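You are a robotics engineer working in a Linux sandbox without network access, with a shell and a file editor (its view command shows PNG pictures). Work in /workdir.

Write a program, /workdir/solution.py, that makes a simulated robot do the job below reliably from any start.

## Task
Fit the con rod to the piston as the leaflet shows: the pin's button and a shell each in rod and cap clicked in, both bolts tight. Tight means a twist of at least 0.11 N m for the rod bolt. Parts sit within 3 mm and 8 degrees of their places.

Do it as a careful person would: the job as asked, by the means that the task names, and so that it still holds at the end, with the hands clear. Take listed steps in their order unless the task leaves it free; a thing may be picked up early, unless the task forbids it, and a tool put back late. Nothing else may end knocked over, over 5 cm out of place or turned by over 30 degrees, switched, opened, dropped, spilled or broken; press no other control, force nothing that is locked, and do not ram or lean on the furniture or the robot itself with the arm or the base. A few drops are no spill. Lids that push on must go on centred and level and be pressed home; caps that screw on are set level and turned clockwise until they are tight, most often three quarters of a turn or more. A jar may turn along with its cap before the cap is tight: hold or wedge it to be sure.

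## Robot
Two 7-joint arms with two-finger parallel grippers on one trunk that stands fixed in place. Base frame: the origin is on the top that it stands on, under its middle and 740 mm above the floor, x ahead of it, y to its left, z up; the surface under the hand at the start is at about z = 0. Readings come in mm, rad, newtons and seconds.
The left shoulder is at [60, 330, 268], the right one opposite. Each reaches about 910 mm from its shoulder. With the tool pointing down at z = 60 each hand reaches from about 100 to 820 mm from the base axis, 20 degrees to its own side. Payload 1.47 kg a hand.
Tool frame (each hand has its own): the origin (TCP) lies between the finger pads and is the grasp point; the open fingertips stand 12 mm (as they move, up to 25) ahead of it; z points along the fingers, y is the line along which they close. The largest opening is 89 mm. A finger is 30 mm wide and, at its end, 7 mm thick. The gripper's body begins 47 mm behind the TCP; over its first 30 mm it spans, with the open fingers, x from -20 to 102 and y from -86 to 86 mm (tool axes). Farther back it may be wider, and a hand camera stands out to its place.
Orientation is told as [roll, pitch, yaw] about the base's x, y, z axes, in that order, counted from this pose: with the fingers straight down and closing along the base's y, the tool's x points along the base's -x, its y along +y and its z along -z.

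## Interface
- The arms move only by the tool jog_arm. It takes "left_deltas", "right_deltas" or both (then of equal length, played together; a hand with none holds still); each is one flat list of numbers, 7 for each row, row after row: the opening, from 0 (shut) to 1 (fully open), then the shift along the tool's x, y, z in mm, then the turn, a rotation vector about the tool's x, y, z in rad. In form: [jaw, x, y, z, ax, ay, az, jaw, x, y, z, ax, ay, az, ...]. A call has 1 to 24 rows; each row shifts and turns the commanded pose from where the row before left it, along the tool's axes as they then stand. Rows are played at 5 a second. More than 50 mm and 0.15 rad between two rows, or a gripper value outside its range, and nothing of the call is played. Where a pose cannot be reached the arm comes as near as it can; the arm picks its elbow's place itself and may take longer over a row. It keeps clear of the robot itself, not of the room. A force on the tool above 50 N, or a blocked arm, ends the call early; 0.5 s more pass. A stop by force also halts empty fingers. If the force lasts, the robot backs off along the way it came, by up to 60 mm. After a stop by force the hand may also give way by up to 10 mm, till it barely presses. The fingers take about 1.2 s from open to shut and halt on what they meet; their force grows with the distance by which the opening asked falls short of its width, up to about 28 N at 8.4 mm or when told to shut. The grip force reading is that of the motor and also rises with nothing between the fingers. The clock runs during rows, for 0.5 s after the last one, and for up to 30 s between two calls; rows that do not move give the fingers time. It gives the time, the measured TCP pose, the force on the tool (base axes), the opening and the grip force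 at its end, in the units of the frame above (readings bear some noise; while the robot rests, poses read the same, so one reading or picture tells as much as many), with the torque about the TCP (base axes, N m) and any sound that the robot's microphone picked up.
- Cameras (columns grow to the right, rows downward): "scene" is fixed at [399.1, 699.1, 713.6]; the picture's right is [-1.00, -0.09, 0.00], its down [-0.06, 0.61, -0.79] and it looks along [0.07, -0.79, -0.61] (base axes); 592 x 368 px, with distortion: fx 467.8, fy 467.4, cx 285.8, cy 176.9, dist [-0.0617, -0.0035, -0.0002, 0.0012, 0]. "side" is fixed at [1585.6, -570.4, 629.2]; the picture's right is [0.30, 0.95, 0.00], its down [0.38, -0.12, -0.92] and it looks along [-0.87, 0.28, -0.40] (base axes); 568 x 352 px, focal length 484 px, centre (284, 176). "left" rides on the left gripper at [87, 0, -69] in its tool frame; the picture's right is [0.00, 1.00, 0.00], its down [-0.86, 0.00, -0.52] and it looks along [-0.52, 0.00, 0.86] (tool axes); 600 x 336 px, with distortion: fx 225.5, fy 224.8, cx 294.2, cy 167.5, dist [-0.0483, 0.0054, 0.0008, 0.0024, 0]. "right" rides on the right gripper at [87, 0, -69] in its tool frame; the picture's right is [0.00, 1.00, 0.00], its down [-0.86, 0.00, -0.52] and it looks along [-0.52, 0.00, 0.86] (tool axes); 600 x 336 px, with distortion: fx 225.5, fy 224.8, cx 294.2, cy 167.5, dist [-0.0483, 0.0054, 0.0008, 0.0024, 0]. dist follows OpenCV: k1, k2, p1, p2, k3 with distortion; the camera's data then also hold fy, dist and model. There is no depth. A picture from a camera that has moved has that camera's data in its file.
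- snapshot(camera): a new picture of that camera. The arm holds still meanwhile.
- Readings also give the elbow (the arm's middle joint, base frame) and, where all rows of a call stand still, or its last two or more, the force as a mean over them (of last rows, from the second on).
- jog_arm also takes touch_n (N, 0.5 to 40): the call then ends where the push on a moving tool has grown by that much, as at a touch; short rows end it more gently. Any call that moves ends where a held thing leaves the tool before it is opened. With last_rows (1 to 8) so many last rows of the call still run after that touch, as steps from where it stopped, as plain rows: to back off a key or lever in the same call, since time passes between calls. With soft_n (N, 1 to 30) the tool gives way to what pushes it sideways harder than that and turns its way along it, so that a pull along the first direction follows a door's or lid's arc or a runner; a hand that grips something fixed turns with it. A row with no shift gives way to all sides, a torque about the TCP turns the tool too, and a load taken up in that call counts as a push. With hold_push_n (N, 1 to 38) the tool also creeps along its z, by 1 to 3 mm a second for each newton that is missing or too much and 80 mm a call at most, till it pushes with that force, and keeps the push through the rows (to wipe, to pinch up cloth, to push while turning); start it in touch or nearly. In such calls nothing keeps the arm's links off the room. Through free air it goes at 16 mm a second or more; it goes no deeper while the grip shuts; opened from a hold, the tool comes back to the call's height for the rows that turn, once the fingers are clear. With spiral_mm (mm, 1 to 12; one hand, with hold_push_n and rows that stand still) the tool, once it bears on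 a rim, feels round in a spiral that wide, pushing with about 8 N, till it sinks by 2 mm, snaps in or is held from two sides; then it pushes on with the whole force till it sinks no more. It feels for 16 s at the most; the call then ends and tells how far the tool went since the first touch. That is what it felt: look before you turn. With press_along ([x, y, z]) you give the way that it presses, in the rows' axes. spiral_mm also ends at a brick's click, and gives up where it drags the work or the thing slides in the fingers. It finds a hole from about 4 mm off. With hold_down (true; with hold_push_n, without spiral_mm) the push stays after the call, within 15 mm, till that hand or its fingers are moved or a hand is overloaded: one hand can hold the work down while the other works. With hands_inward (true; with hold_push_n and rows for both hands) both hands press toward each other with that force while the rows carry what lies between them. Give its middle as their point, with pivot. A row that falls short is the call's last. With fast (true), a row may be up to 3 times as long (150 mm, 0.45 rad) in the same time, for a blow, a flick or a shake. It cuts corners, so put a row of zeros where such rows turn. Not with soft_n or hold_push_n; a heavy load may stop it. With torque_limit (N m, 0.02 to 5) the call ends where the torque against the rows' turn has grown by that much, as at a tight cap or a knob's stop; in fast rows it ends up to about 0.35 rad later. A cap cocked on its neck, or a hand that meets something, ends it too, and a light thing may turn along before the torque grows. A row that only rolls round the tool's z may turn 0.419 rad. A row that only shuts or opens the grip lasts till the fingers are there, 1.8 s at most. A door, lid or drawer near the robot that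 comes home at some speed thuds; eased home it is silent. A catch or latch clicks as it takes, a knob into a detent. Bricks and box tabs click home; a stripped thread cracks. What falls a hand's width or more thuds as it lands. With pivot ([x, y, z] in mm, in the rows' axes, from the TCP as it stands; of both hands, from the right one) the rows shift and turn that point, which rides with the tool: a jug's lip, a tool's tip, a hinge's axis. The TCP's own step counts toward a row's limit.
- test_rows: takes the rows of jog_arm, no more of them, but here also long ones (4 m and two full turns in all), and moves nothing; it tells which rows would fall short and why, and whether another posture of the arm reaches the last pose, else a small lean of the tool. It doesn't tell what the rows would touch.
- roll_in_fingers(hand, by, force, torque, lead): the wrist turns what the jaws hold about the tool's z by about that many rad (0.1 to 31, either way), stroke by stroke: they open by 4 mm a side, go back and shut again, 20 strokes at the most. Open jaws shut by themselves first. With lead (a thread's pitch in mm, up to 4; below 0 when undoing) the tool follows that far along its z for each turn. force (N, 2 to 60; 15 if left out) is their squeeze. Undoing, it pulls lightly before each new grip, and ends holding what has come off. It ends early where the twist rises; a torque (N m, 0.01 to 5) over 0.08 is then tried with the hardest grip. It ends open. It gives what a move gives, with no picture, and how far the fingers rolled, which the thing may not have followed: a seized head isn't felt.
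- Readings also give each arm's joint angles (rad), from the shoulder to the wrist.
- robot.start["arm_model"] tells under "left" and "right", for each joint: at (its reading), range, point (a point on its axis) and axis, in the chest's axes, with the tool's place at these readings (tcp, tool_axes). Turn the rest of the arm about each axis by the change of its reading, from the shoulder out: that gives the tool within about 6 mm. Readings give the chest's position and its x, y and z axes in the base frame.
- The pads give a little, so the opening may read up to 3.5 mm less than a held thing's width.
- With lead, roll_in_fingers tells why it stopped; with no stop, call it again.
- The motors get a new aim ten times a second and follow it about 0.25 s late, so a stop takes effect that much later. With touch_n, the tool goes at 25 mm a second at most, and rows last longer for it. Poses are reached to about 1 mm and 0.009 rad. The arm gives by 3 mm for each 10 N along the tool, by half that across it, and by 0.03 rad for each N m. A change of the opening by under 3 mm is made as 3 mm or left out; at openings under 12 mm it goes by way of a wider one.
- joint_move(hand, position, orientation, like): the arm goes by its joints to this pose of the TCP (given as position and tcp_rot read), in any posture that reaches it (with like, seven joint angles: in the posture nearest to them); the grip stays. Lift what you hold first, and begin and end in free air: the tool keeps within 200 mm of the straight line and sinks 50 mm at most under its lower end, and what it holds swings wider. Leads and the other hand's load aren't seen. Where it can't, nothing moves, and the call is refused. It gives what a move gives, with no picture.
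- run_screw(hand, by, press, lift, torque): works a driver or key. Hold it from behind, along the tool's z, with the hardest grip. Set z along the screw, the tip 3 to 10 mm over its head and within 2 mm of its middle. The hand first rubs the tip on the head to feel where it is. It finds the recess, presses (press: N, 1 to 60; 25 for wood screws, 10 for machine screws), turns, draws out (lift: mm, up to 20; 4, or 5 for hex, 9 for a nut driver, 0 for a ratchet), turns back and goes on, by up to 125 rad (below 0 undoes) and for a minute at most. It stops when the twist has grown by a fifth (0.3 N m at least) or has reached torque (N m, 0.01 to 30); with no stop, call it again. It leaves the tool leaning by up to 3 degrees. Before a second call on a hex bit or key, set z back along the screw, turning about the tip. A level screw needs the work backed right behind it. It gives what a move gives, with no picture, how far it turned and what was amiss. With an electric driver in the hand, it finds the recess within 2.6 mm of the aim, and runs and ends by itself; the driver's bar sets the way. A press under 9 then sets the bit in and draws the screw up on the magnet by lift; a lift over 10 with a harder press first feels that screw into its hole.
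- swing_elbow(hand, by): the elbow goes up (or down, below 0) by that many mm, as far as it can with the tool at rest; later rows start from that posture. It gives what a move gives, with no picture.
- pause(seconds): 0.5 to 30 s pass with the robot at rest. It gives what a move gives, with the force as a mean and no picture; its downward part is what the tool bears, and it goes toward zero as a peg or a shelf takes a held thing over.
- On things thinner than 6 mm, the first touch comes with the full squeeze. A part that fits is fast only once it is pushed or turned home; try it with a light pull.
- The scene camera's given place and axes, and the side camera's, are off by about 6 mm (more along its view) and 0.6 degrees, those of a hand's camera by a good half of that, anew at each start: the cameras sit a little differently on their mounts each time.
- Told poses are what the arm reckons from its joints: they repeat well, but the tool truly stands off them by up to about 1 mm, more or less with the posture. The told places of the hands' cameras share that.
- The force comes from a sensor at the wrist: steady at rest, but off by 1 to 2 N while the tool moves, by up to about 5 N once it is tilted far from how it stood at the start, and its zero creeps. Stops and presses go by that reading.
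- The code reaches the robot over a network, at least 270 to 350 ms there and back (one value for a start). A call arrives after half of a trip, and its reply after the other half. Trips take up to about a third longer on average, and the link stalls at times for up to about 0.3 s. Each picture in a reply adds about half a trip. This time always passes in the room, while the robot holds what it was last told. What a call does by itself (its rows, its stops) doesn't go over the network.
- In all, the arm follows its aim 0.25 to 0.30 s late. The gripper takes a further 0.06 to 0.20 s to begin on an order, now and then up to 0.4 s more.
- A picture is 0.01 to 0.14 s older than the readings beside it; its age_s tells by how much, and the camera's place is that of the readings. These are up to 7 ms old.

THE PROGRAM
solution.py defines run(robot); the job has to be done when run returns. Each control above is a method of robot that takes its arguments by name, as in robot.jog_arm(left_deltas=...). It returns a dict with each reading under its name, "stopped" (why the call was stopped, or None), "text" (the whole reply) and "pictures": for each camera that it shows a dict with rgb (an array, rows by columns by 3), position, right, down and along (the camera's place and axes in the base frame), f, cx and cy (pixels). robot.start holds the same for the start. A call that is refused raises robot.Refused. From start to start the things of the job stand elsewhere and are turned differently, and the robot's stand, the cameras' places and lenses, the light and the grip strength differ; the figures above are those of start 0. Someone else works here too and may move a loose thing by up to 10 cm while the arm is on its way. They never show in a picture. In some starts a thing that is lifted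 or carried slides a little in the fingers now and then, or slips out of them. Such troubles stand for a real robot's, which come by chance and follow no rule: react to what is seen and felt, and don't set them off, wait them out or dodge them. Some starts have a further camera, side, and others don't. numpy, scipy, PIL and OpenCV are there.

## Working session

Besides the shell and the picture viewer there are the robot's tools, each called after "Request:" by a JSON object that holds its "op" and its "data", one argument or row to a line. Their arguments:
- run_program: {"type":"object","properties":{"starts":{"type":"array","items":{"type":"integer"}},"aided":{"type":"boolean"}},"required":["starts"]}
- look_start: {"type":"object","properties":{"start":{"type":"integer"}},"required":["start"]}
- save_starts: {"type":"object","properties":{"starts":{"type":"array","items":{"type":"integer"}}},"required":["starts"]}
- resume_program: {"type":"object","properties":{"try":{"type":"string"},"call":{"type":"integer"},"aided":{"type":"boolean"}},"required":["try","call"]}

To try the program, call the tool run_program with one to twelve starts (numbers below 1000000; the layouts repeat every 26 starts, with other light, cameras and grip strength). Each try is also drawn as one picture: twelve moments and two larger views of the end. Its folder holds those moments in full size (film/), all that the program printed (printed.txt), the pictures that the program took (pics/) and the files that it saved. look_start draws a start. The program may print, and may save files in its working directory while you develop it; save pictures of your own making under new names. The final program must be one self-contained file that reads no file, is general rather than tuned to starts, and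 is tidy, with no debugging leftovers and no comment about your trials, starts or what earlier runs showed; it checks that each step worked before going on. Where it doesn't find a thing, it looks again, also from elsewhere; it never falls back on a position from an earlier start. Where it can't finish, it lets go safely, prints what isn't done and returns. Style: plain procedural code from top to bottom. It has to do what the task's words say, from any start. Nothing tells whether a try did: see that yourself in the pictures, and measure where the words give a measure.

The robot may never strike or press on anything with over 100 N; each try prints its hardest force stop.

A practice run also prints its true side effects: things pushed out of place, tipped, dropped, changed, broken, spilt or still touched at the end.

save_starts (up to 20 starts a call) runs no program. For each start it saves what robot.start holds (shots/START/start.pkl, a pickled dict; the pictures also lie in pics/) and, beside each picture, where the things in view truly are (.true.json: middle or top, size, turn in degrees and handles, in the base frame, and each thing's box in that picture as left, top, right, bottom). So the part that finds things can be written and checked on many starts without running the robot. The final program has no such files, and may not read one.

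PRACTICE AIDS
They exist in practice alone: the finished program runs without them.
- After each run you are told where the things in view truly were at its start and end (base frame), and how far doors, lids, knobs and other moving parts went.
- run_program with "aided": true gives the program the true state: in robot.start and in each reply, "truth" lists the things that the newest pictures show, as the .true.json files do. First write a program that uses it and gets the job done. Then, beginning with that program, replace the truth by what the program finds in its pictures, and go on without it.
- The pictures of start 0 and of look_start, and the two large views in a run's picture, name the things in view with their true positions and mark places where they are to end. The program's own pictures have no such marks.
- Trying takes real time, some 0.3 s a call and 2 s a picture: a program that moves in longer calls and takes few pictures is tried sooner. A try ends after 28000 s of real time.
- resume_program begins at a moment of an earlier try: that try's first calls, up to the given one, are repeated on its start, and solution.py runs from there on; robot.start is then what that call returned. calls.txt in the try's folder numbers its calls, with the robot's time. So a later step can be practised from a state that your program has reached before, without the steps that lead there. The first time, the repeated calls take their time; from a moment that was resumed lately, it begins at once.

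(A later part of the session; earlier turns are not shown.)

```bash
cd /workdir; cat src/60_handle.py
```

```text
# ----------------------------------------------------------------------------------------------
# Taking, passing on and putting down
# ----------------------------------------------------------------------------------------------
CRADLE, FAR_OFF = (180, -80, 0), (0, -3000, 0)  # in the fixture's frame: the pin's cradle, and a spot with nothing round it


def known(kind):
    """The loose part of this kind that was seen best, or None."""
    return max((part for part in S["loose"] if part["kind"] == kind), key=lambda part: part["score"], default=None)


def find(kind):
    """A loose part of this kind; if none is known, it is looked for where it was last, and then all over the bench."""
    grid = [apply(S["F"], (u, v, 0)) for v in (-130, 40, 210) for u in (-110, 110, -330, 330, -520, 500)]
    last = S["last seen"].get(kind)
    if last is not None:
        grid = [last * [1, 1, 0] + 70 * heading(angle) for angle in (0, np.pi)] + sorted(grid, key=lambda spot: norm(spot - last))
    for spot in grid:
        if known(kind):
            break
        review(tour([spot], 300), spot, 260)
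    if not known(kind):
        raise Hopeless(f"the {kind} is nowhere to be seen")
    S["last seen"][kind] = centre(known(kind))
    return known(kind)


def set_held(hand, kind, hold, X):
    S["held"][hand] = {**hold, "kind": kind, "meant": hold.get("meant", hold["part"]), "part": X, "balls": cover_balls(kind, X)}


def let_go(hand, opening):
    set_gap(hand, opening)
    S["held"].pop(hand, None)


def lie_in_fingers(views, held):
    """The pose of a held part in these views, which have the same tool pose, and whether it has slid."""
    tool, model = views[0]["tool"], SHAPES[held["kind"]]
    T, pad = tool @ held["part"], apply(tool, held["pad"])
    R = axes(pad - views[0]["camera"][:3, 3], tool[:3, 1])
    same, quality = fit(views, model, T, freedoms(pad, R, (0.4, 0.3, 0.15), (0.5, 0.8, 0.5)), search=False)
    if held["kind"] == "pin":
        swung = (frame(pad) @ turn(tool[:3, 1], angle) @ frame(-pad) @ T for angle in rad([-12, -9, -6, -3, 3, 6, 9, 12]))
        other, better = max((fit(views, model, X, freedoms(pad, R, (0.6, 0.3, 0.2), (0.5, 1, 0.5)), search=False) for X in swung), key=lambda found: found[1])
        if better > max(quality + 0.02, 0.35) and gap_between(same, other)[1] > 0.04:
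            return other, True
    if quality > 0.55:
        return same, False
    depth = 1.0 if held["kind"] in ("rod", "cap", "lined cap", "copper shell", "bright shell") else 0.25
    other, better = max((fit(views, model, T, freedoms(pad, R, (slide, 0.3, slide * depth), (0.7, 2, 0.7))) for slide in (1.5, 4, 4)), key=lambda found: found[1])
    return (other, True) if better > max(quality + 0.08, 0.25) else (same, False)


def examine(hand):
    """Takes a picture and finds in it how the part lies in the fingers; gives the view, with the part as part of the gripper.

    A slide is believed only if it still shows together with a second picture, which has another background."""
    view, held, here = look(hand), S["held"][hand], commanded(hand)
    T, slid = lie_in_fingers([view], held)
    if slid:
        glide(hand, here @ shift(z=-25))
        T, slid = lie_in_fingers([view, {**look(hand), "camera": view["camera"], "gripper": view["gripper"]}], held)
        glide(hand, here)
    set_held(hand, held["kind"], held, inv(view["tool"]) @ T)
    view["gripper"] = view["gripper"] + placed(T, PRISMS[held["kind"]])
    return view


def nearest_pick(hand, part, option, stage):
    """The same pick for a part that was seen anew, from the pose at which the hand stands."""
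    options = sorted(pick_options(part, option["hold"]), key=lambda o: norm(o["poses"][stage] - option["poses"][stage]) + 10 * o["cost"]
                     + 200 * gap_between(o["poses"][2], option["poses"][2])[1]) if part else []
    if not options or np.any(np.greater(gap_between(options[0]["poses"][stage], pose(hand)), (25, 0.35))):
        raise Trouble("the part is not where it was")
    if not len(course(hand, [pose(hand)] + options[0]["poses"][1:], joints(hand))[0]):
        raise Trouble("the part is out of this posture's reach")
    return options[0]


def update(part):
    set_loose([part if other["name"] == part["name"] else other for other in S["loose"]])
    return next(other for other in S["loose"] if other["T"] is part["T"])


def take(part, option):
    """Looks at a part twice on the way down, grips it and lifts it."""
    kind, hand, hold = part["kind"], take_up(option), option["hold"]
    set_gap(hand, option["open"])
    views = [look(hand)]
    review(views, centre(part), 130)
    part = min((p for p in S["loose"] if p["kind"] == kind), key=lambda p: norm(centre(p) - centre(part)), default=None)
    part = part and update(identify(views, part) or part)
    option = nearest_pick(hand, part, option, 0)
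    glide(hand, option["poses"][1])
    views.append(read_bench(look(hand)))
    still = judge(views[1:], part)
    if still and (still["score"] < 0.12 or norm(centre(still) - centre(part)) > 5):
        review(views[1:], centre(part), 130)
        glide(hand, option["poses"][0])
        raise Trouble(f"the {kind} is not where it was")
    part = update(identify(views, part) or part)
    option = nearest_pick(hand, part, option, 1)
    above, near, grasp = option["poses"]
    if abs(reading(hand, "finger_gap") - option["open"]) > 3:
        set_gap(hand, option["open"])
    glide(hand, near)
    line(hand, blend(near, grasp, 0.7), grasp, step=4, touch_n=5)
    if gap_between(pose(hand), grasp)[0] > 3 or abs(set_gap(hand, 0) - hold["width"] + 1) > 5:
        set_gap(hand, option["open"])
        line(hand, near, above)
        set_loose([p for p in S["loose"] if p["name"] != part["name"]])
        lose(kind, centre(part))
        raise Trouble(f"the fingers did not get hold of the {kind}")
    X = inv(pose(hand)) @ option["T"]
    set_held(hand, kind, hold, moved(X, (hold["part"][1, 3] - X[1, 3]) * EY))
    set_loose([p for p in S["loose"] if p["name"] != part["name"]])
    glide(hand, moved(grasp, 12 * EZ), near, blend(near, above, 0.3), step=12)
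    examine(hand)


def near_edge(spot):
    """How far a spot lies within the strip along the bench's front edge, from which a part may roll off."""
    return max(BENCH_LOW[1] + 170 - apply(inv(S["F"]), spot)[1], 0)


def lying(kind, rest, spot, angle=0.0):
    T = turn(EZ, angle) @ RESTS[kind][rest][0]
    return {"kind": kind, "rest": rest, "name": "", "score": 0.3, "T": moved(T, (spot - apply(T, MIDDLE[kind])) * [1, 1, 0])}


def detours(kind, onward):
    """For each way to lay a part on the bench, how often it must then be turned over until a hold leads on to its seat,
    and the prospects of each hand and hold by way of the bench."""
    takes = {rest: {number for number, hold in enumerate(HOLDS[kind]) if pick_options(lying(kind, rest, apply(S["F"], FAR_OFF)), hold)}
             for rest in range(len(RESTS[kind]))}
    leading, turns = {number for (_, number), (cost, _) in onward.items() if cost < np.inf}, {}
    for count in range(3):
        turns = {**{rest: count for rest in takes if takes[rest] & leading}, **turns}
        leading = leading.union(*[takes[rest] for rest in turns])
    return turns, {(hand, number): (HOLDS[kind][number]["cost"] + 5 * min((turns[rest] for rest in turns if number in takes[rest]), default=np.inf), None)
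                   for hand, number in onward}


def free_places(kind, rest):
    """Ways for a part to lie in one of its rests, for each of the handiest free spots. The pin's first rest is its cradle."""
    if (kind, rest) == ("pin", 0):
        return [[lying(kind, rest, apply(S["F"], CRADLE), rotvec(S["F"][:3, :3])[2])]]
    spots = [apply(S["F"], (u, v, 0)) for u in np.arange(-420, 421, 35) for v in np.arange(-170, 250, 35) if abs(u) > 100 or "button" not in S["to fit"]]
    room = distances(np.array([[spot + 10 * EZ, spot + 90 * EZ] for spot in spots]), obstacles()).min(axis=1) - SIZE[kind]
    costs = [norm(spot - (360, 0, 0)) + 0.5 * norm(spot - S["F"][:3, 3]) + 2 * near_edge(spot) + 8 * max(60 - r, 0) for spot, r in zip(spots, room)]
    chosen = []
    for number in np.argsort(costs):
        if room[number] > 30 and len(chosen) < 10 and all(norm(spots[number] - spot) > 65 for spot in chosen):
            chosen.append(spots[number])
    return [[lying(kind, rest, spot, angle) for angle in rad(np.arange(0, 360, 60))] for spot in chosen]


def put_down(hand, onward=None):
    """Lays what a hand holds on a free spot of the bench, from which it can be taken toward its seat if that is asked."""
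    held, kind = S["held"][hand], S["held"][hand]["kind"]
    turns, by_bench = detours(kind, onward or {(hand, number): (0, None) for number in range(len(HOLDS[kind]))})
    best = None
    for rest in sorted(turns, key=lambda rest: (turns[rest], RESTS[kind][rest][2])):
        for count, parts in enumerate(free_places(kind, rest)):
            for part in parts:
                option = cheapest(pick_options(part, held), [hand])
                again = option and (plan_pick(part, by_bench if turns[rest] else onward) if onward else {"cost": 0.0})
                if again and (not best or option["cost"] + again["cost"] < best[0]):
                    best = option["cost"] + again["cost"], option, part
            if best and best[0] < 2 + 1.5 * count + 5 * turns[rest]:
                break
        if best:
            break
    else:
        raise Hopeless(f"there is no way to put the {kind} down")
    _, option, part = best
    go(hand, option["postures"]) if OTHER[hand] in S["held"] else take_up(option)
    examine(hand)
    above, near, grasp = (T @ held["part"] @ inv(S["held"][hand]["part"]) for T in option["poses"])
    line(hand, near, moved(grasp, -4 * EZ), step=4, touch_n=4)
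    let_go(hand, option["open"])
    glide(hand, moved(pose(hand), near[:3, 3] - grasp[:3, 3]), above)
    set_loose(S["loose"] + [part])


def drag_clear(part):
    """Draws a part that no hand can take toward free bench, with shut fingertips set on top of it."""
    kind, others = part["kind"], obstacles([part["name"]])
    points = apply(part["T"], POINTS[kind][:300])
    top = min(points[points[:, 2] > points[:, 2].max() - 2], key=lambda point: norm(point - centre(part)))
    options = []
    for way in (70 * heading(angle) for angle in rad(np.arange(0, 360, 30))):
        room = distances(points + np.linspace(0, 1, 8)[:, None, None] * way, others).min(axis=1)
        cost = max(4 - room[-1] / 25, 0) + norm(top + way - (380, 0, 0)) / 100 + near_edge(top + way) / 30
        for tips in fingertips((0, 0, 0), (0, 25, 45)) if room.min() > min(room[0], 0) - 1 else ():
            for on in (frame(top) @ G @ inv(tips["part"]) for G in spins(8)):
                poses = [moved(on, 100 * EZ), moved(on, 12 * EZ), on, moved(on, way), moved(on, way + 80 * EZ)]
                options.append({"poses": poses, "cost": cost + tips["cost"]})
    options = [{**o, "cost": o["cost"] + passage(o["poses"], [0], [part["name"]])} for o in sorted(options, key=lambda o: o["cost"])[:200]]
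    option = cheapest(options)
    set_loose([p for p in S["loose"] if option or p["name"] != part["name"]])
    if option:
        set_gap(option["hand"], 0)
        hand, (_, near, on, there, away) = take_up(option), option["poses"]
        seen = judge([read_bench(look(hand))], part)
        if not seen or seen["score"] > 0.12:
            glide(hand, near)
            line(hand, moved(on, -8 * EZ), step=2, touch_n=3)
            play(hand, rows_between(hand, on, there, 3), hold_push_n=4, press_along=(-EZ @ on[:3, :3]).tolist())
            S["aim"][hand] = pose(hand)
            glide(hand, moved(pose(hand), away[:3, 3] - there[:3, 3]))
        set_loose([p for p in S["loose"] if p["name"] != part["name"]])
    lose(kind, centre(part))


def hand_over(giver, hold, relative):
    """Passes a part in mid-air to the other hand, which takes it at this pose in the giver's tool frame."""
    taker, held = OTHER[giver], S["held"][giver]
    inward = {hand: unit((0.25, -np.sign(SHOULDER[hand][1]), -0.5)) for hand in HANDS}
    attitudes = Rotation.random(1500, RANDOM).as_matrix()
    attitudes = attitudes[np.argsort(-attitudes[:, :, 2] @ inward[giver] - attitudes @ relative[:3, 2] @ inward[taker])[:40]]
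    spots = sorted(((x, y, z) for x in (270, 360, 480) for y in (-130, 0, 130) for z in (170, 260, 380)),
                   key=lambda spot: spot[2] + abs(spot[1]) + 3 * max(200 - norm(spot[:2] - S["F"][:2, 3]), 0) + 3 * near_edge(spot))
    best = None
    for count, (R, spot) in enumerate((R, spot) for spot in spots for R in attitudes):
        if best and best[0] < 1 + count / 40:
            break
        giving, taking = [frame(spot, R), frame(spot, R) @ shift(z=-70)], [frame(spot, R) @ relative @ shift(z=z) for z in (-75, 0)]
        cost = passage(giving, [held["open"]], ()) + passage(taking, [hold["open"]], ())
        first, mine = course(giver, giving) if cost < np.inf else ([], [])
        second, theirs = course(taker, taking, other=arm_cover(giver, mine[0])[:len(ARM_BALLS)]) if len(mine) else ([], [])
        if len(theirs) and (not best or cost + first[0] + second[0] < best[0]):
            best = cost + first[0] + second[0], mine, theirs
    if not best:
        raise Trouble("the hands found no place to meet")
    take_up({"hand": giver, "postures": best[1]})
    examine(giver)
    set_gap(taker, hold["open"])
    go(taker, best[2])
    kind, G = held["kind"], inv(held["part"]) @ relative @ hold["part"]
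    T = pose(giver) @ S["held"][giver]["part"]
    for back in (75, 35):
        glide(taker, T @ G @ inv(hold["part"]) @ shift(z=-back))
        seen, quality = fit([look(taker)], SHAPES[kind], T, freedoms(apply(T, MIDDLE[kind]), np.eye(3), (1.2, 1.2, 1.2), (1, 1, 1)))
        T = seen if quality > 0.25 else T
    grasp = T @ G @ inv(hold["part"])
    glide(taker, grasp @ shift(z=-25))
    line(taker, grasp, step=4, touch_n=5)
    if gap_between(pose(taker), grasp)[0] > 3 or abs(set_gap(taker, 0) - hold["width"] + 1) > 5:
        set_gap(taker, hold["open"])
        line(taker, grasp @ shift(z=-90))
        raise Trouble(f"the {taker} hand did not get hold of the {kind}")
    set_held(taker, kind, hold, inv(pose(taker)) @ T @ G)
    let_go(giver, held["width"] + 8)
    glide(giver, commanded(giver) @ shift(z=-70), step=12)
    park(giver)
    examine(taker)


def lay_aside(part):
    """Moves a loose part to a free spot, where it is to lie the way it is laid out if a hold allows that."""
    for hand in list(S["held"]):
        put_down(hand)
    kind = part["kind"]
    option = plan_pick(part, {(hand, number): (hold["cost"] + 6 * (not pick_options(lying(kind, 0, apply(S["F"], FAR_OFF)), hold)), None)
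                              for hand in HANDS for number, hold in enumerate(HOLDS[kind])})
    if option:
        take(part, option)
        put_down(option["hand"])
    else:
        drag_clear(part)
        find(kind)


def make_room(kind, seat):
    """Lays aside the loose parts that bar the way into a seat, and gives the prospects for that seat."""
    for hand in [hand for hand, held in S["held"].items() if held["kind"] != kind]:
        put_down(hand)
    for lost in S["dropped"] & set(S["to fit"]) - {kind}:
        find(lost)
    for _ in range(3):
        onward = prospects(kind, seat)
        least = min(cost for cost, _ in onward.values())
        way = free_way(kind, seat) if least > 3 else None
        if not way or way["cost"] + 2.5 >= least:
            break
        balls = gripper_balls(way["hold"]["open"])
        centres = np.array([apply(T, balls[:, :3]) for T in dense(way["poses"], 12, 0.1)])
        others = [part for part in S["loose"] if part["kind"] != kind and (kind, part["kind"]) != ("bright shell", "cap")]
        if others:
            lay_aside(min(others, key=lambda part: (distances(centres, S["obstacles"][part["name"]]) - balls[:, 3]).min()))
    if least == np.inf:
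        raise Trouble(f"no hand gets to the seat of the {kind}")
    return onward


def fetch(kind, seat):
    """Gets a part into a hand that can lead it into its seat, and gives the way to do that."""
    onward = make_room(kind, seat)
    for _ in range(6):
        hand = next(iter(S["held"]), None)
        if not hand:
            part = find(kind)
            option = plan_pick(part, onward)
            if not option or option["cost"] - option["later"] > 4.5:
                aside = plan_pick(part, detours(kind, onward)[1])
                option = aside if aside and (not option or aside["cost"] + 4.5 < option["cost"] - option["later"]) else option
            if not option:
                drag_clear(part)
                raise Trouble(f"the {kind} lay where no hand could take it")
            take(part, option)
            continue
        held = S["held"][hand]
        slide = held["part"] @ inv(held["meant"])
        good = held["fits"] and norm(apply(slide, held["pad"]) - held["pad"]) < 6 and norm(rotvec(slide[:3, :3])) < 0.35
        direct = cheapest(place_options(seat, SPINS[kind], WAYS[kind], held), [hand]) if good else None
        cost, number, relative = min(((c + onward[OTHER[hand], n][0], n, T) for c, n, T in swaps(kind, held)), key=lambda o: o[0], default=(np.inf,) * 3)
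        if direct and direct["cost"] < cost + 1:
            return direct
        if cost < np.inf:
            hand_over(hand, HOLDS[kind][number], relative)
        else:
            put_down(hand, onward)
    raise Trouble(f"the {kind} did not come into a good hold")
```

```bash
cd /workdir; cat src/65_fit_in.py src/70_job.py
```

```text
# ----------------------------------------------------------------------------------------------
# Putting parts into their seats
# ----------------------------------------------------------------------------------------------
# How far each thing in the fixture may have shifted and turned since it was last seen, along and about its own axes.
PLAY = {"fixture": ((0, 0, 0), (0, 0, 0)), "piston": ((0.3, 0.3, 0), (0, 0, 1.0)), "rod": ((0.5, 0.7, 0.5), (0.4, 0.4, 1.0)),
        "pin": ((0.3, 0.3, 1.0), (0, 0, 0)), "lined cap": ((0.5, 0.5, 0.5), (0.5, 0.5, 1.0))}
# For each part: the push at which its way in ends (N), how far beyond that end it is told to go, and how far short it may stop (mm).
STROKES = {"rod": (6, 5, 9), "pin": (6, 0, 4), "button": (5, 3, 5.5), "dowel": (4, 3, 2.5), "copper shell": (4, 3, 2.5),
           "bright shell": (4, 3, 2.5), "lined cap": (7, 5, 2.5), "bolt": (5, 0, 8)}
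BOSS_PLAY, PIN_PLAY = rad(4.8), rad(1.5)  # how far the rod turns before the piston follows, without the pin and with it
LEADING = {**{kind: (0, 0, 0) for kind in STROKES}, "pin": (0, 0, -31.3), "dowel": (0, 0, -8), "bolt": (0, 0, -47.7)}


def fitted(name):
    return S["fitted"][name][1]


def set_fitted(name, kind, T):
    S["fitted"][name] = kind, T
    if kind in ("rod", "lined cap", "bolt"):
        S["obstacles"][name] = boxes(kind, T)


def fitted_prisms(but=None):
    return [p for name, (kind, T) in S["fitted"].items() if name not in ("leaflet", but) for p in placed(T, PRISMS[kind])]


def refresh(view):
    """Fits the things in the fixture to a view, and gives the shift by which this arm in this posture sees them all."""
    names = [name for name in PLAY if name in S["fitted"]]
    blocks = [freedoms(view["tool"][:3, 3], np.eye(3), (0.8, 0.8, 0.8), (0.15, 0.15, 0.15))]
    blocks += [freedoms(fitted(name)[:3, 3], fitted(name)[:3, :3], *PLAY[name]) for name in names]

    def only(*numbers):
        return np.concatenate([ways * (number in numbers) for number, ways in enumerate(blocks)])

    sights = [(view, SHAPES[name], fitted(name), only(0, number), view["gripper"] + fitted_prisms(name)) for number, name in enumerate(names, 1)]
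    amount, quality = max((align(sights, search) for search in (False, True)), key=lambda found: found[1])
    if quality < 0.15:
        return np.eye(4)
    for number, name in enumerate(names, 1):
        set_fitted(name, name, displaced(fitted(name), amount @ only(number)))
    return displaced(view["tool"], amount @ only(0)) @ inv(view["tool"])


def in_fixture(name, offset):
    """A seat on a thing in the fixture: a function that gives its pose, as a view shows it if one is passed."""
    return lambda view=None: (refresh(view) if view else np.eye(4)) @ fitted(name) @ offset


def in_cap(view=None):
    """The seat of the shell in the cap, which lies on the bench."""
    cap = find("cap")
    if view:
        seen = judge([read_bench(view)], cap)
        if seen and seen["score"] < 0.12:
            review([view], centre(cap), 130)
            raise Trouble("the cap is not where it was")
        set_loose([seen if seen and part is cap else part for part in S["loose"]])
    return known("cap")["T"] @ UPSIDE_DOWN


def feel(hand, way, push, radius):
    """Presses along a way and feels round in a spiral until what the hand holds sinks in."""
    play(hand, [np.r_[S["jaw"][hand], np.zeros(6)]] * 2, hold_push_n=push, spiral_mm=radius, press_along=(way @ pose(hand)[:3, :3]).tolist())
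    S["aim"][hand] = pose(hand)


def snapped():
    return any("snap" in sound or "click" in sound for sound in S["heard"])


def lead_in(hand, kind, seat, spin):
    """Aims what a hand holds at its seat and leads it in; tells whether it went in, or else draws it back."""
    way, (push, beyond, slack) = WAYS[kind], STROKES[kind]
    there = seat()

    def tool_at(station):
        return there @ spin @ station @ inv(S["held"][hand]["part"])

    def short():
        return (inv(there) @ pose(hand) @ S["held"][hand]["part"])[2, 3] - way[-1][2, 3]

    for attempt in range(3):
        for _ in range(3):
            glide(hand, tool_at(way[0]), step=12, touch_n=12)
            there = seat(examine(hand))
            if np.all(np.less(gap_between(pose(hand), tool_at(way[0])), (3, 0.06))):
                break
        glide(hand, tool_at(way[0]))
        if len(way) > 2 and line(hand, tool_at(way[1]), step=8, touch_n=6):
            continue
        settle(hand, tool_at(way[-2]), apply(S["held"][hand]["part"], LEADING[kind]))
        play(hand, rows_between(hand, tool_at(way[-2]), tool_at(shift(z=-beyond) @ way[-1]), 3), touch_n=push)
        if short() > slack and kind != "rod":
            feel(hand, -there[:3, 2], push + 2, 2.5 + attempt)
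        for firm in (12, 17) if kind == "button" and short() <= slack else ():
            if not snapped():
                line(hand, moved(pose(hand), -(firm + 6) * there[:3, 2]), step=2, touch_n=firm)
        if short() <= slack:
            return True
        glide(hand, moved(commanded(hand), (way[-2][2, 3] - way[-1][2, 3] - short() + 6) * there[:3, 2]), step=6)
    glide(hand, tool_at(way[0]), step=12)
    return False


def insert(name, kind, seat):
    """Fetches a part, leads it into its seat, lets go and notes where it was left.

    A part that will not go in is put down, to be taken anew. One that slips out at its seat may have fallen into it."""
    option = fetch(kind, seat())
    hand, S["heard"] = option["hand"], []
    try:
        went_in = lead_in(take_up(option), kind, seat, option["turn"])
    except Trouble:
        if hand in S["held"] or norm(apply(inv(seat()), S["last seen"][kind])[:2]) > 10 + SIZE[kind] / 8:
            raise
        went_in = True
    if not went_in:
        glide(hand, option["poses"][0], step=12)
        put_down(hand, prospects(kind, seat()))
        raise Trouble(f"the {kind} did not go into its seat")
    left_at = inv(seat()) @ pose(hand) @ S["held"][hand]["part"] if hand in S["held"] else WAYS[kind][-1]
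    let_go(hand, option["hold"]["open"])
    set_fitted(name, kind, seat() @ shift(z=left_at[2, 3]))
    S["to fit"].remove(kind)
    glide(hand, pose(hand) @ shift(z=-55), step=12)


def missing(name):
    """Notes that a part is not in its seat after all, and gives the trouble to raise."""
    kind, T = S["fitted"].pop(name)
    S["obstacles"].pop(name, None)
    S["to fit"].append(kind)
    lose(kind, T[:3, 3])
    return Trouble(f"the {kind} is not in its seat")


def press(name, kind, seat, tips, push):
    """Inserts a part if it is not there yet, and presses shut fingertips on it along its seat's axis; tells how far short of its place it then is."""
    if name not in S["fitted"]:
        insert(name, kind, seat)
    way = [shift(z=max((inv(seat()) @ fitted(name))[2, 3], 0) + 9), shift()]
    option = cheapest([{**o, "cost": o["cost"] + hold["cost"]} for hold in tips for o in place_options(seat(), SPINS[kind], way, hold, S["fitted"])])
    if not option:
        raise Hopeless(f"no hand gets to the {kind} to press it")
    set_gap(option["hand"], 0)
    hand, first = take_up(option), option["poses"][0]
    there = seat(look(hand))
    aim, end = (there @ option["turn"] @ station @ inv(option["hold"]["part"]) for station in way)
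    glide(hand, aim, step=12, touch_n=12)
    settle(hand, aim)
    near, deep = (moved(end, height * there[:3, 2]) for height in (6, -push - 3))
    if not play(hand, rows_between(hand, aim, near, 2.5), touch_n=push):
        play(hand, rows_between(hand, near, deep, max(1.2, (push + 10) / 23)), touch_n=push)
    short = (pose(hand)[:3, 3] - end[:3, 3]) @ there[:3, 2]
    set_fitted(name, kind, seat() @ shift(z=max(short, 0)))
    glide(hand, aim, first, step=10)
    if short < -4:
        raise missing(name)
    return short


def push_home(name, kind, seat, tips, pushes):
    """Presses a part, more firmly each time, until it stands home."""
    if all(press(name, kind, seat, tips, push) > 2.8 for push in pushes):
        raise Hopeless(f"the {kind} does not go home")
    set_fitted(name, kind, seat())


def click_home(kind, seat, tips, push):
    """Presses a part, more firmly each time, until it has been heard to snap in and stands home."""
    for extra in (0, 3, 6):
        short = press(kind, kind, seat, tips, push + extra)
        if snapped() and short < 3:
            break
    if short > (3 if snapped() else 1.2):
        raise Hopeless(f"the {kind} did not click in")
    set_fitted(kind, kind, seat())


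def turned_round():
    """Whether the piston stands the other way round than it did at first."""
    return (inv(S["F"]) @ fitted("piston"))[0, 0] < 0


def turn_round():
    """Lifts the rod off its rests by its big end, turns it half round and sets it down again; the piston goes along.

    Without the pin, the small end drives the piston between its bosses, with some play that has to be made up for."""
    seat, hold = in_fixture("rod", np.eye(4)), holds((0, 0, -25.4), EY, -EZ, 11, 24, (0,), margin=5)[0]
    options = []
    for half in (np.pi, -np.pi):
        angles = [*np.linspace(0, half, 4), half + np.sign(half) * (PIN_PLAY if "pin" in S["fitted"] else BOSS_PLAY), half]
        way = [shift(z=60), shift(), *[shift(z=18) @ turn(EZ, angle) for angle in angles], HALF_TURN, shift(z=60) @ HALF_TURN]
        for G in SPINS["rod"]:
            poses = [seat() @ G @ station @ inv(hold["part"]) for station in way]
            options.append({"poses": poses, "cost": passage(poses, [hold["width"]], ASSEMBLY)})
    option = cheapest(options)
    if not option:
        raise Hopeless("no hand gets to the rod to turn it")
    set_gap(option["hand"], hold["open"])
    hand, planned = take_up(option), seat()
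    above, grasp, *turning, down, away = seat(look(hand)) @ inv(planned) @ np.array(option["poses"])
    glide(hand, above, blend(above, grasp, 0.7))
    settle(hand, blend(above, grasp, 0.7))
    if line(hand, grasp, step=4, touch_n=5) or abs(set_gap(hand, 0) - hold["width"] + 1) > 4:
        set_gap(hand, hold["open"])
        line(hand, above)
        raise Trouble("the fingers did not get hold of the rod")
    for _ in range(2):
        line(hand, turning[0], step=4, touch_n=30)
    stopped = line(hand, *turning[1:], torque_limit=1.0)
    if stopped or reading(hand, "finger_gap") < hold["width"] - 7:
        raise Hopeless(f"the rod could not be turned ({stopped})")
    settle(hand, turning[-1])
    line(hand, moved(down, -4 * EZ), step=2, touch_n=14)
    if pose(hand)[2, 3] > down[2, 3] + 2.5:
        feel(hand, -EZ, 8, 3)
    set_gap(hand, hold["open"])
    for name in {"piston", "rod", "pin", "button"} & set(S["fitted"]):
        set_fitted(name, name, S["F"] @ HALF_TURN @ inv(S["F"]) @ fitted(name))
    glide(hand, moved(pose(hand), 60 * EZ), step=12)


def tighten(name, seat):
    """Turns a bolt down by its head, and tells whether the twist rose to what is asked."""
    hold = holds((0, 0, 13.8), EX, -EZ, 11, 15, (0,), margin=6)[0]
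    option = cheapest(place_options(seat(), SPINS["bolt"], [shift(z=45), shift()], hold, [name]))
    if not option:
        raise Hopeless(f"no hand gets to the {name}")
    set_gap(option["hand"], hold["open"])
    hand = take_up(option)
    glide(hand, option["poses"][1])
    there = seat(look(hand))
    proud = (inv(seat()) @ fitted(name))[2, 3]
    grasp = there @ option["turn"] @ inv(hold["part"])
    glide(hand, moved(grasp, (proud + 22) * EZ))
    settle(hand, moved(grasp, (proud + 22) * EZ))
    for _ in range(5):
        line(hand, moved(grasp, proud * EZ), step=3, touch_n=5)
        reply = call("roll_in_fingers", hand=hand, by=20, force=15, torque=0.16, lead=1.25)
        S["aim"][hand], S["jaw"][hand] = pose(hand), reading(hand, "finger_gap") / FULL_GAP
        tight = "rose to the torque" in (reply["stopped"] or "")
        set_gap(hand, hold["open"])
        if tight:
            break
        proud = max(proud - 3.2, 0)
    glide(hand, moved(pose(hand), 50 * EZ), step=12)
    return tight


# ----------------------------------------------------------------------------------------------
# The job
# ----------------------------------------------------------------------------------------------
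PIN_SEAT = shift(z=BORE_HEIGHT) @ ALONG_Y


def begin(robot):
    """Takes in the start, sets each hand's camera right on its own fingers, and gives the views so far."""
    S.update({"robot": robot, "reply": robot.start, "obstacles": dict(ROBOT), "unknown height": 270.0, "fitted": {},
              "loose": [], "dropped": set(), "last seen": {}, "held": {}, "heard": [], "failures": 0, "jaw": {hand: 1.0 for hand in HANDS},
              "to fit": ["rod", "pin", "button", "dowel", "dowel", "copper shell", "bright shell", "cap", "bolt", "bolt"]})
    pictures = robot.start["pictures"]
    S["aim"] = {hand: pose(hand) for hand in HANDS}
    S["told mount"] = {hand: inv(pose(hand)) @ told_camera(pictures[hand]) for hand in HANDS}
    S["mount"] = dict(S["told mount"])
    views = [hand_view(name, picture) if name in HANDS else read_picture(picture, told_camera(picture)) for name, picture in pictures.items()]
    for hand in HANDS:
        own = [view for view in views if view.get("hand") == hand]
        glide(hand, moved(pose(hand), max(345 - pose(hand)[2, 3], 0) * EZ), step=40)
        for gap in (45, 14):
            set_gap(hand, gap)
            own.append(look(hand))
        calibrate_on_fingers(own)
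        views += own[1:]
    return views


def survey(views):
    """Finds the fixture, the piston, the leaflet and the loose parts."""
    F = rough_fixture(views)[0]
    for height in (430, 480, 530):
        set_fixture(F)
        choose_parking()
        views = views + tour([apply(F, (u, v, 0)) for u in (-330, 0, 330) for v in (-100, 200)], height)
        hand_views = [view for view in views if "hand" in view]
        seen, quality = calibrate_on_fixture(hand_views, rough_fixture(views)[0])
        agrees, F = gap_between(seen, F)[0] < 60 and quality > 0.3, seen
        if agrees:
            break
    else:
        raise Trouble("the fixture was not found")
    set_fixture(F)
    piston = fit(hand_views, SHAPES["piston"], F, freedoms(F[:3, 3], np.eye(3), (0.5, 0.5, 0), (0, 0, 2)), placed(F, PRISMS["fixture"]))[0]
    S["fitted"] = {"fixture": ("fixture", F), "piston": ("piston", piston)}
    hand_views = [view for view in hand_views if not 30 < view["gap"] < 60]
    leaflet, score = find_leaflet(hand_views)
    if score > 1:
        set_leaflet(leaflet)
    S["unknown height"] = 0.0
    review(hand_views)
    return views


def fit_rod():
    push_home("rod", "rod", in_fixture("fixture", shift(z=SPLIT_HEIGHT)), fingertips((0, 0, -20.2), closing=EY), (4, 10))


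def face_bore():
    """Turns the piston round if its open side is hard to get at and the other side is not."""
    here, there = (free_way("pin", fitted("piston") @ G @ PIN_SEAT)["cost"] for G in (np.eye(4), HALF_TURN))
    if there + 2.5 < here:
        turn_round()


def face_back():
    if turned_round():
        turn_round()


def fit_pin():
    push_home("pin", "pin", in_fixture("piston", PIN_SEAT), fingertips((0, 7.5, 31.3), (45, 60, 32, 75, 88)), (8, 12, 16))


def fit_button():
    seat = in_fixture("piston", shift(0, -21.3, BORE_HEIGHT) @ ALONG_Y)
    click_home("button", seat, fingertips((0, 0, 20), (45, 60, 32, 75, 88)), 9)


def fit_dowel(side):
    push_home(f"dowel {side}", "dowel", in_fixture("rod", shift(side * BOLT_SPAN, 0, 2)), fingertips((0, 0, 8)), (4, 10))


def fit_shell(kind, seat):
    click_home(kind, seat, rolled(fingertips((0, 0, -16.6), closing=EY), (0, 12, -12)), 30)


def fit_copper_shell():
    fit_shell("copper shell", in_fixture("rod", np.eye(4)))


def fit_bright_shell():
    if "bright shell" not in S["fitted"] and (find("cap")["rest"] or free_way("bright shell", in_cap())["cost"] > 4):
        lay_aside(find("cap"))
    fit_shell("bright shell", in_cap)
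    del S["fitted"]["bright shell"]
    S["to fit"][S["to fit"].index("cap")] = "lined cap"
    set_loose([{**part, "kind": "lined cap"} if part["kind"] == "cap" else part for part in S["loose"]])


def fit_cap():
    push_home("lined cap", "lined cap", in_fixture("rod", np.eye(4)), fingertips((0, 0, 32.5)), (8, 16))


def bolt_seat(side):
    return in_fixture("lined cap", shift(side * BOLT_SPAN, 0, CAP_HEIGHT))


def set_bolt(side):
    """Puts a bolt into its hole if it is not there, and feels how far it stands out."""
    return press(f"bolt {side}", "bolt", bolt_seat(side), fingertips((0, 0, 13.8)), 4)


def tighten_bolt(side):
    if f"bolt {side}" not in S["fitted"]:
        set_bolt(side)
    tight = tighten(f"bolt {side}", bolt_seat(side))
    if set_bolt(side) > 2 or not tight:
        raise Trouble("the bolt is not tight yet")


STEPS = [("the rod in the piston", fit_rod), ("getting at the piston's bore", face_bore), ("the pin", fit_pin),
         ("the pin's button", fit_button), ("setting the piston as it stood", face_back),
         ("the first dowel", fit_dowel, -1), ("the second dowel", fit_dowel, 1), ("the shell in the rod", fit_copper_shell),
         ("the shell in the cap", fit_bright_shell), ("the cap on the rod", fit_cap), ("the first bolt", set_bolt, -1),
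         ("the second bolt", set_bolt, 1), ("tightening the first bolt", tighten_bolt, -1), ("tightening the second bolt", tighten_bolt, 1)]


def do_step(name, step, *given):
    for failures in range(12):
        S["failures"] = failures
        try:
            return step(*given)
        except (Trouble, S["robot"].Refused) as trouble:
            print(f"{name}: {trouble}; trying again")
    raise Hopeless("it failed too often")


def set_down_here(hand):
    """Lowers what a hand holds until it bears on something, and lets go."""
    line(hand, moved(pose(hand), -pose(hand)[2, 3] * EZ), step=5, touch_n=5)
    let_go(hand, S["held"][hand]["open"])
    line(hand, moved(pose(hand), 60 * EZ), touch_n=8)


def clear_hands():
    """Puts down what is still held and takes the hands away from the work."""
    for hand in sorted(HANDS, key=lambda hand: hand not in S["held"]):
        for attempt in range(4):
            try:
                if hand in S["held"]:
                    put_down(hand) if attempt < 2 else set_down_here(hand)
                elif attempt:
                    line(hand, pose(hand) @ shift(z=-40), touch_n=8)
                park(hand)
                break
            except (Trouble, Hopeless, S["robot"].Refused) as trouble:
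                print(f"clearing the {hand} hand: {trouble}")


def run(robot):
    done = 0
    try:
        survey(begin(robot))
        for step in STEPS:
            do_step(*step)
            done += 1
        print("The rod is fitted to the piston.")
    except (Trouble, Hopeless, robot.Refused) as trouble:
        print(f"Stopped: {trouble}. Not done:", ", ".join(step[0] for step in STEPS[done:]))
    if "parking" in S:
        clear_hands()
```

```bash
cd /workdir; for r in 039_start126 039_start121 039_start105; do echo == $r; grep -n -i -E "50 N|above|force on the tool|overload|blocked" runs/$r/log.txt | cut -c1-260; grep -i -E "hardest|stop" runs/$r/printed.txt | cut -c1-200 | head -5; done; head -c 600 runs/039_start126/calls.txt
```

```text
== 039_start126
470:377 jog_a r r: 23 touc: 30 [463.6 -277.1 42.0] f [0.3 1.0 1.4] g 0.0 stopped in row 10 right hand: the force on the tool passed its limit at 50 N the readings are from after the stop; the commanded pose is now the m [heard: snap] 
== 039_start121
358:274 jog_a r r: 23 touc: 30 [543.5 -387.9 41.8] f [0.2 0.6 1.5] g 0.0 stopped in row 13 right hand: the force on the tool passed its limit at 50 N the readings are from after the stop; the commanded pose is now the m [heard: snap] 
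== 039_start105
452:349 jog_a r r: 23 touc: 30 [500.6 -486.6 41.9] f [-1.6 0.5 2.0] g 0.0 stopped in row 11 right hand: the force on the tool passed its limit at 50 N the readings are from after the stop; the commanded pose is now the m [heard: snap] 
1 1.2 s jog_arm
2 3.1 s jog_arm
3 3.5 s snapshot
4 5.6 s jog_arm
5 6.0 s snapshot
6 7.9 s jog_arm
7 10.0 s jog_arm
8 10.4 s snapshot
9 12.5 s jog_arm
10 12.8 s snapshot
11 17.3 s joint_move
12 19.3 s joint_move
13 21.3 s joint_move
14 23.2 s joint_move
15 25.2 s joint_move
16 26.9 s joint_move
17 28.6 s joint_move
18 30.4 s joint_move
19 31.9 s joint_move
20 34.1 s jog_arm
21 34.5 s snapshot
22 36.4 s joint_move
23 38.1 s joint_move
24 38.4 s snapshot
25 40.2 s joint_move
26 41.9 s joint_move
27 43.4 s joint_move
28 45.7 s joint_move
29 47.3 s joint_move
30 49.6 s joint_move
31 51.2 s joint_mo
```

```bash
cd /workdir; grep -n -E "^(43[4-9]|44[0-9]) " runs/039_start128/log.txt | cut -c1-220; awk '$1>=438 && $1<=446' runs/039_start128/jm.txt; grep -n -E "=====|!!!" runs/039_start128/log.txt | cut -c1-160; grep -n -E "^(67[4-9]|68[0-4]) " runs/037_start23/log.txt | cut -c1-220;  awk '$1>=676 && $1<=684' runs/037_start23/jm.txt
```

```text
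548:434 jog_a l l: 10 touc: 7 [373.6 -246.4 237.2] f [-0.6 0.2 -0.9] g 23.9 stopped in row 10 left hand: touch 
549:435 jog_a l l: 2 [373.6 -246.3 237.1] f [-0.4 0.2 0.4] g 39.7  
550:436 jog_a l l: 5 [363.5 -236.0 290.4] f [-0.1 0.6 0.1] g 39.7  
552:437 jog_a r r: 2 [-165.0 -200.4 437.5] f [0.6 -0.3 -0.3] g 0.0  
553:438 joint l [506.1 28.0 410.4] f [-0.4 0.6 1.2] g 39.7  dq 0.08
554:439 joint l [464.3 317.5 503.5] f [-0.1 0.5 0.5] g 39.7  dq 0.00
555:440 joint l [276.2 524.8 515.2] f [-0.4 0.1 0.4] g 39.7  dq 0.01
556:441 joint l [59.4 587.8 436.7] f [-0.2 0.4 0.4] g 39.7  dq 0.02
557:442 joint r [-38.6 -302.7 510.5] f [0.9 -1.2 0.1] g 0.0 [the right forearm leant on something up to 29 N] dq 1.04
558:443 joint r [157.9 -217.1 517.2] f [0.5 -0.9 0.3] g 0.0 [the right forearm leant on something up to 25 N] dq 0.03
559:444 joint r [382.5 -255.6 494.5] f [0.3 -0.2 -0.4] g 0.0  dq 0.01
560:445 joint r [381.6 -255.7 315.0] f [0.5 -0.3 -0.1] g 0.0  dq 0.03
561:446 snapshot right
563:447 jog_a r r: 5 touc: 12 [381.2 -256.0 259.5] f [0.4 -0.4 0.1] g 0.0  
564:448 jog_a r r: 1 [381.1 -255.9 259.7] f [0.4 -0.3 0.0] g 0.0  
565:449 jog_a r r: 2 touc: 8 [380.8 -256.1 256.4] f [0.3 -0.2 0.0] g 0.0  
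438 left 0.512 0.051 0.257 1.561 -0.409 1.356 -2.54 0.436 0.052 0.332 1.559 -0.41 1.356 -2.539 77.0 77.0
439 left 0.329 -0.319 -0.017 1.681 -0.466 1.612 -2.441 0.332 -0.318 -0.017 1.682 -0.464 1.609 -2.438 71.0 71.0
440 left 0.145 -0.689 -0.292 1.8 -0.524 1.867 -2.342 0.141 -0.695 -0.29 1.805 -0.517 1.864 -2.34 63.0 63.0
441 left -0.039 -1.059 -0.566 1.92 -0.581 2.123 -2.242 -0.061 -1.058 -0.56 1.932 -0.572 2.114 -2.253 53.0 53.0
442 right 1.88 -1.132 -0.105 2.007 0.472 2.173 2.133 0.84 -1.038 -0.03 1.89 0.545 2.628 1.272 51.0 -33.0
443 right 0.665 -0.694 -0.106 1.744 0.242 2.255 0.391 0.639 -0.689 -0.098 1.744 0.25 2.26 0.375 19.0 19.0
444 right 0.489 -0.35 -0.182 1.598 -0.061 1.883 -0.489 0.478 -0.347 -0.176 1.597 -0.056 1.881 -0.499 62.0 62.0
445 right 0.472 -0.523 -0.191 2.27 -0.093 1.383 -0.465 0.443 -0.522 -0.171 2.271 -0.08 1.382 -0.475 48.0 49.0
63:===== 0 the rod in the piston call 61 169s
85:!!! the rod in the piston: the rod has left the fingers; trying again
149:===== 1 getting at the pistons bore call 125 252s
150:===== 2 the pin call 125 253s
194:===== 3 the pins button call 157 293s
246:===== 4 setting the piston as it stood call 197 342s
247:===== 5 the first dowel call 197 342s
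305:===== 6 the second dowel call 243 389s
348:===== 7 the shell in the rod call 274 423s
428:===== 8 the shell in the cap call 335 489s
470:===== 9 the cap on the rod call 367 523s
569:===== 10 the first bolt call 451 623s
616:===== 11 the second bolt call 486 657s
707:!!! the second bolt: the bolt did not go into its seat; trying again
776:!!! the second bolt: the bolt did not go into its seat; trying again
825:===== 12 tightening the first bolt call 653 941s
855:===== 13 tightening the second bolt call 679 1106s
885:!!! The rod is fitted to the piston.
894:===== end 1281s
844:674 jog_a l l: 3 [209.7 314.3 300.2] f [0.2 -0.6 -0.4] g 26.8 [head pan tilt: [0.995 1.019]] 
845:675 snapshot left
847:676 jog_a l l: 1 [210.0 315.9 286.2] f [0.2 -0.6 -0.4] g 26.8 [head pan tilt: [0.995 1.019]] 
848:677 jog_a l l: 1 [210.1 315.9 285.3] f [0.3 -0.8 -0.4] g 26.8 [head pan tilt: [0.995 1.019]] 
849:678 jog_a l l: 8 touc: 5 [210.2 316.1 263.4] f [0.3 -0.5 -0.5] g 26.8 [head pan tilt: [0.995 1.019]] 
850:679 roll_ l by: 20 forc: 15 torq: 0.16 lead: 1.25 [209.2 316.3 259.4] f [0.1 -0.5 -0.5] g 22.0 [head pan tilt: [0.995 1.019] fingers rolled: 19.897 strokes: 7] 
851:680 jog_a l l: 2 [209.2 316.3 259.3] f [0.0 -0.7 -0.6] g 26.8 [head pan tilt: [0.995 1.019]] 
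852:681 jog_a l l: 18 touc: 5 [203.6 321.1 261.7] f [5.0 -4.6 -1.3] g 27.6 stopped in row 4 left hand: the arm was blocked upper arm on something outside; the commanded pose is now the measured one [left hand out of reac
853:682 roll_ l by: 20 forc: 15 torq: 0.16 lead: 1.25 [208.8 316.4 258.5] f [0.2 -0.3 -0.6] g 22.0 the twist at the wrist rose to the torque asked for [head pan tilt: [0.995 1.019] fingers rolled: 17.628 strokes: 8] 
854:683 jog_a l l: 2 [208.8 316.4 258.5] f [-0.1 -0.4 -0.4] g 27.2 [head pan tilt: [0.995 1.019]] 
855:684 jog_a l l: 5 [208.4 316.2 308.8] f [0.1 -0.6 -0.7] g 27.2 [head pan tilt: [0.995 1.019]] 
```

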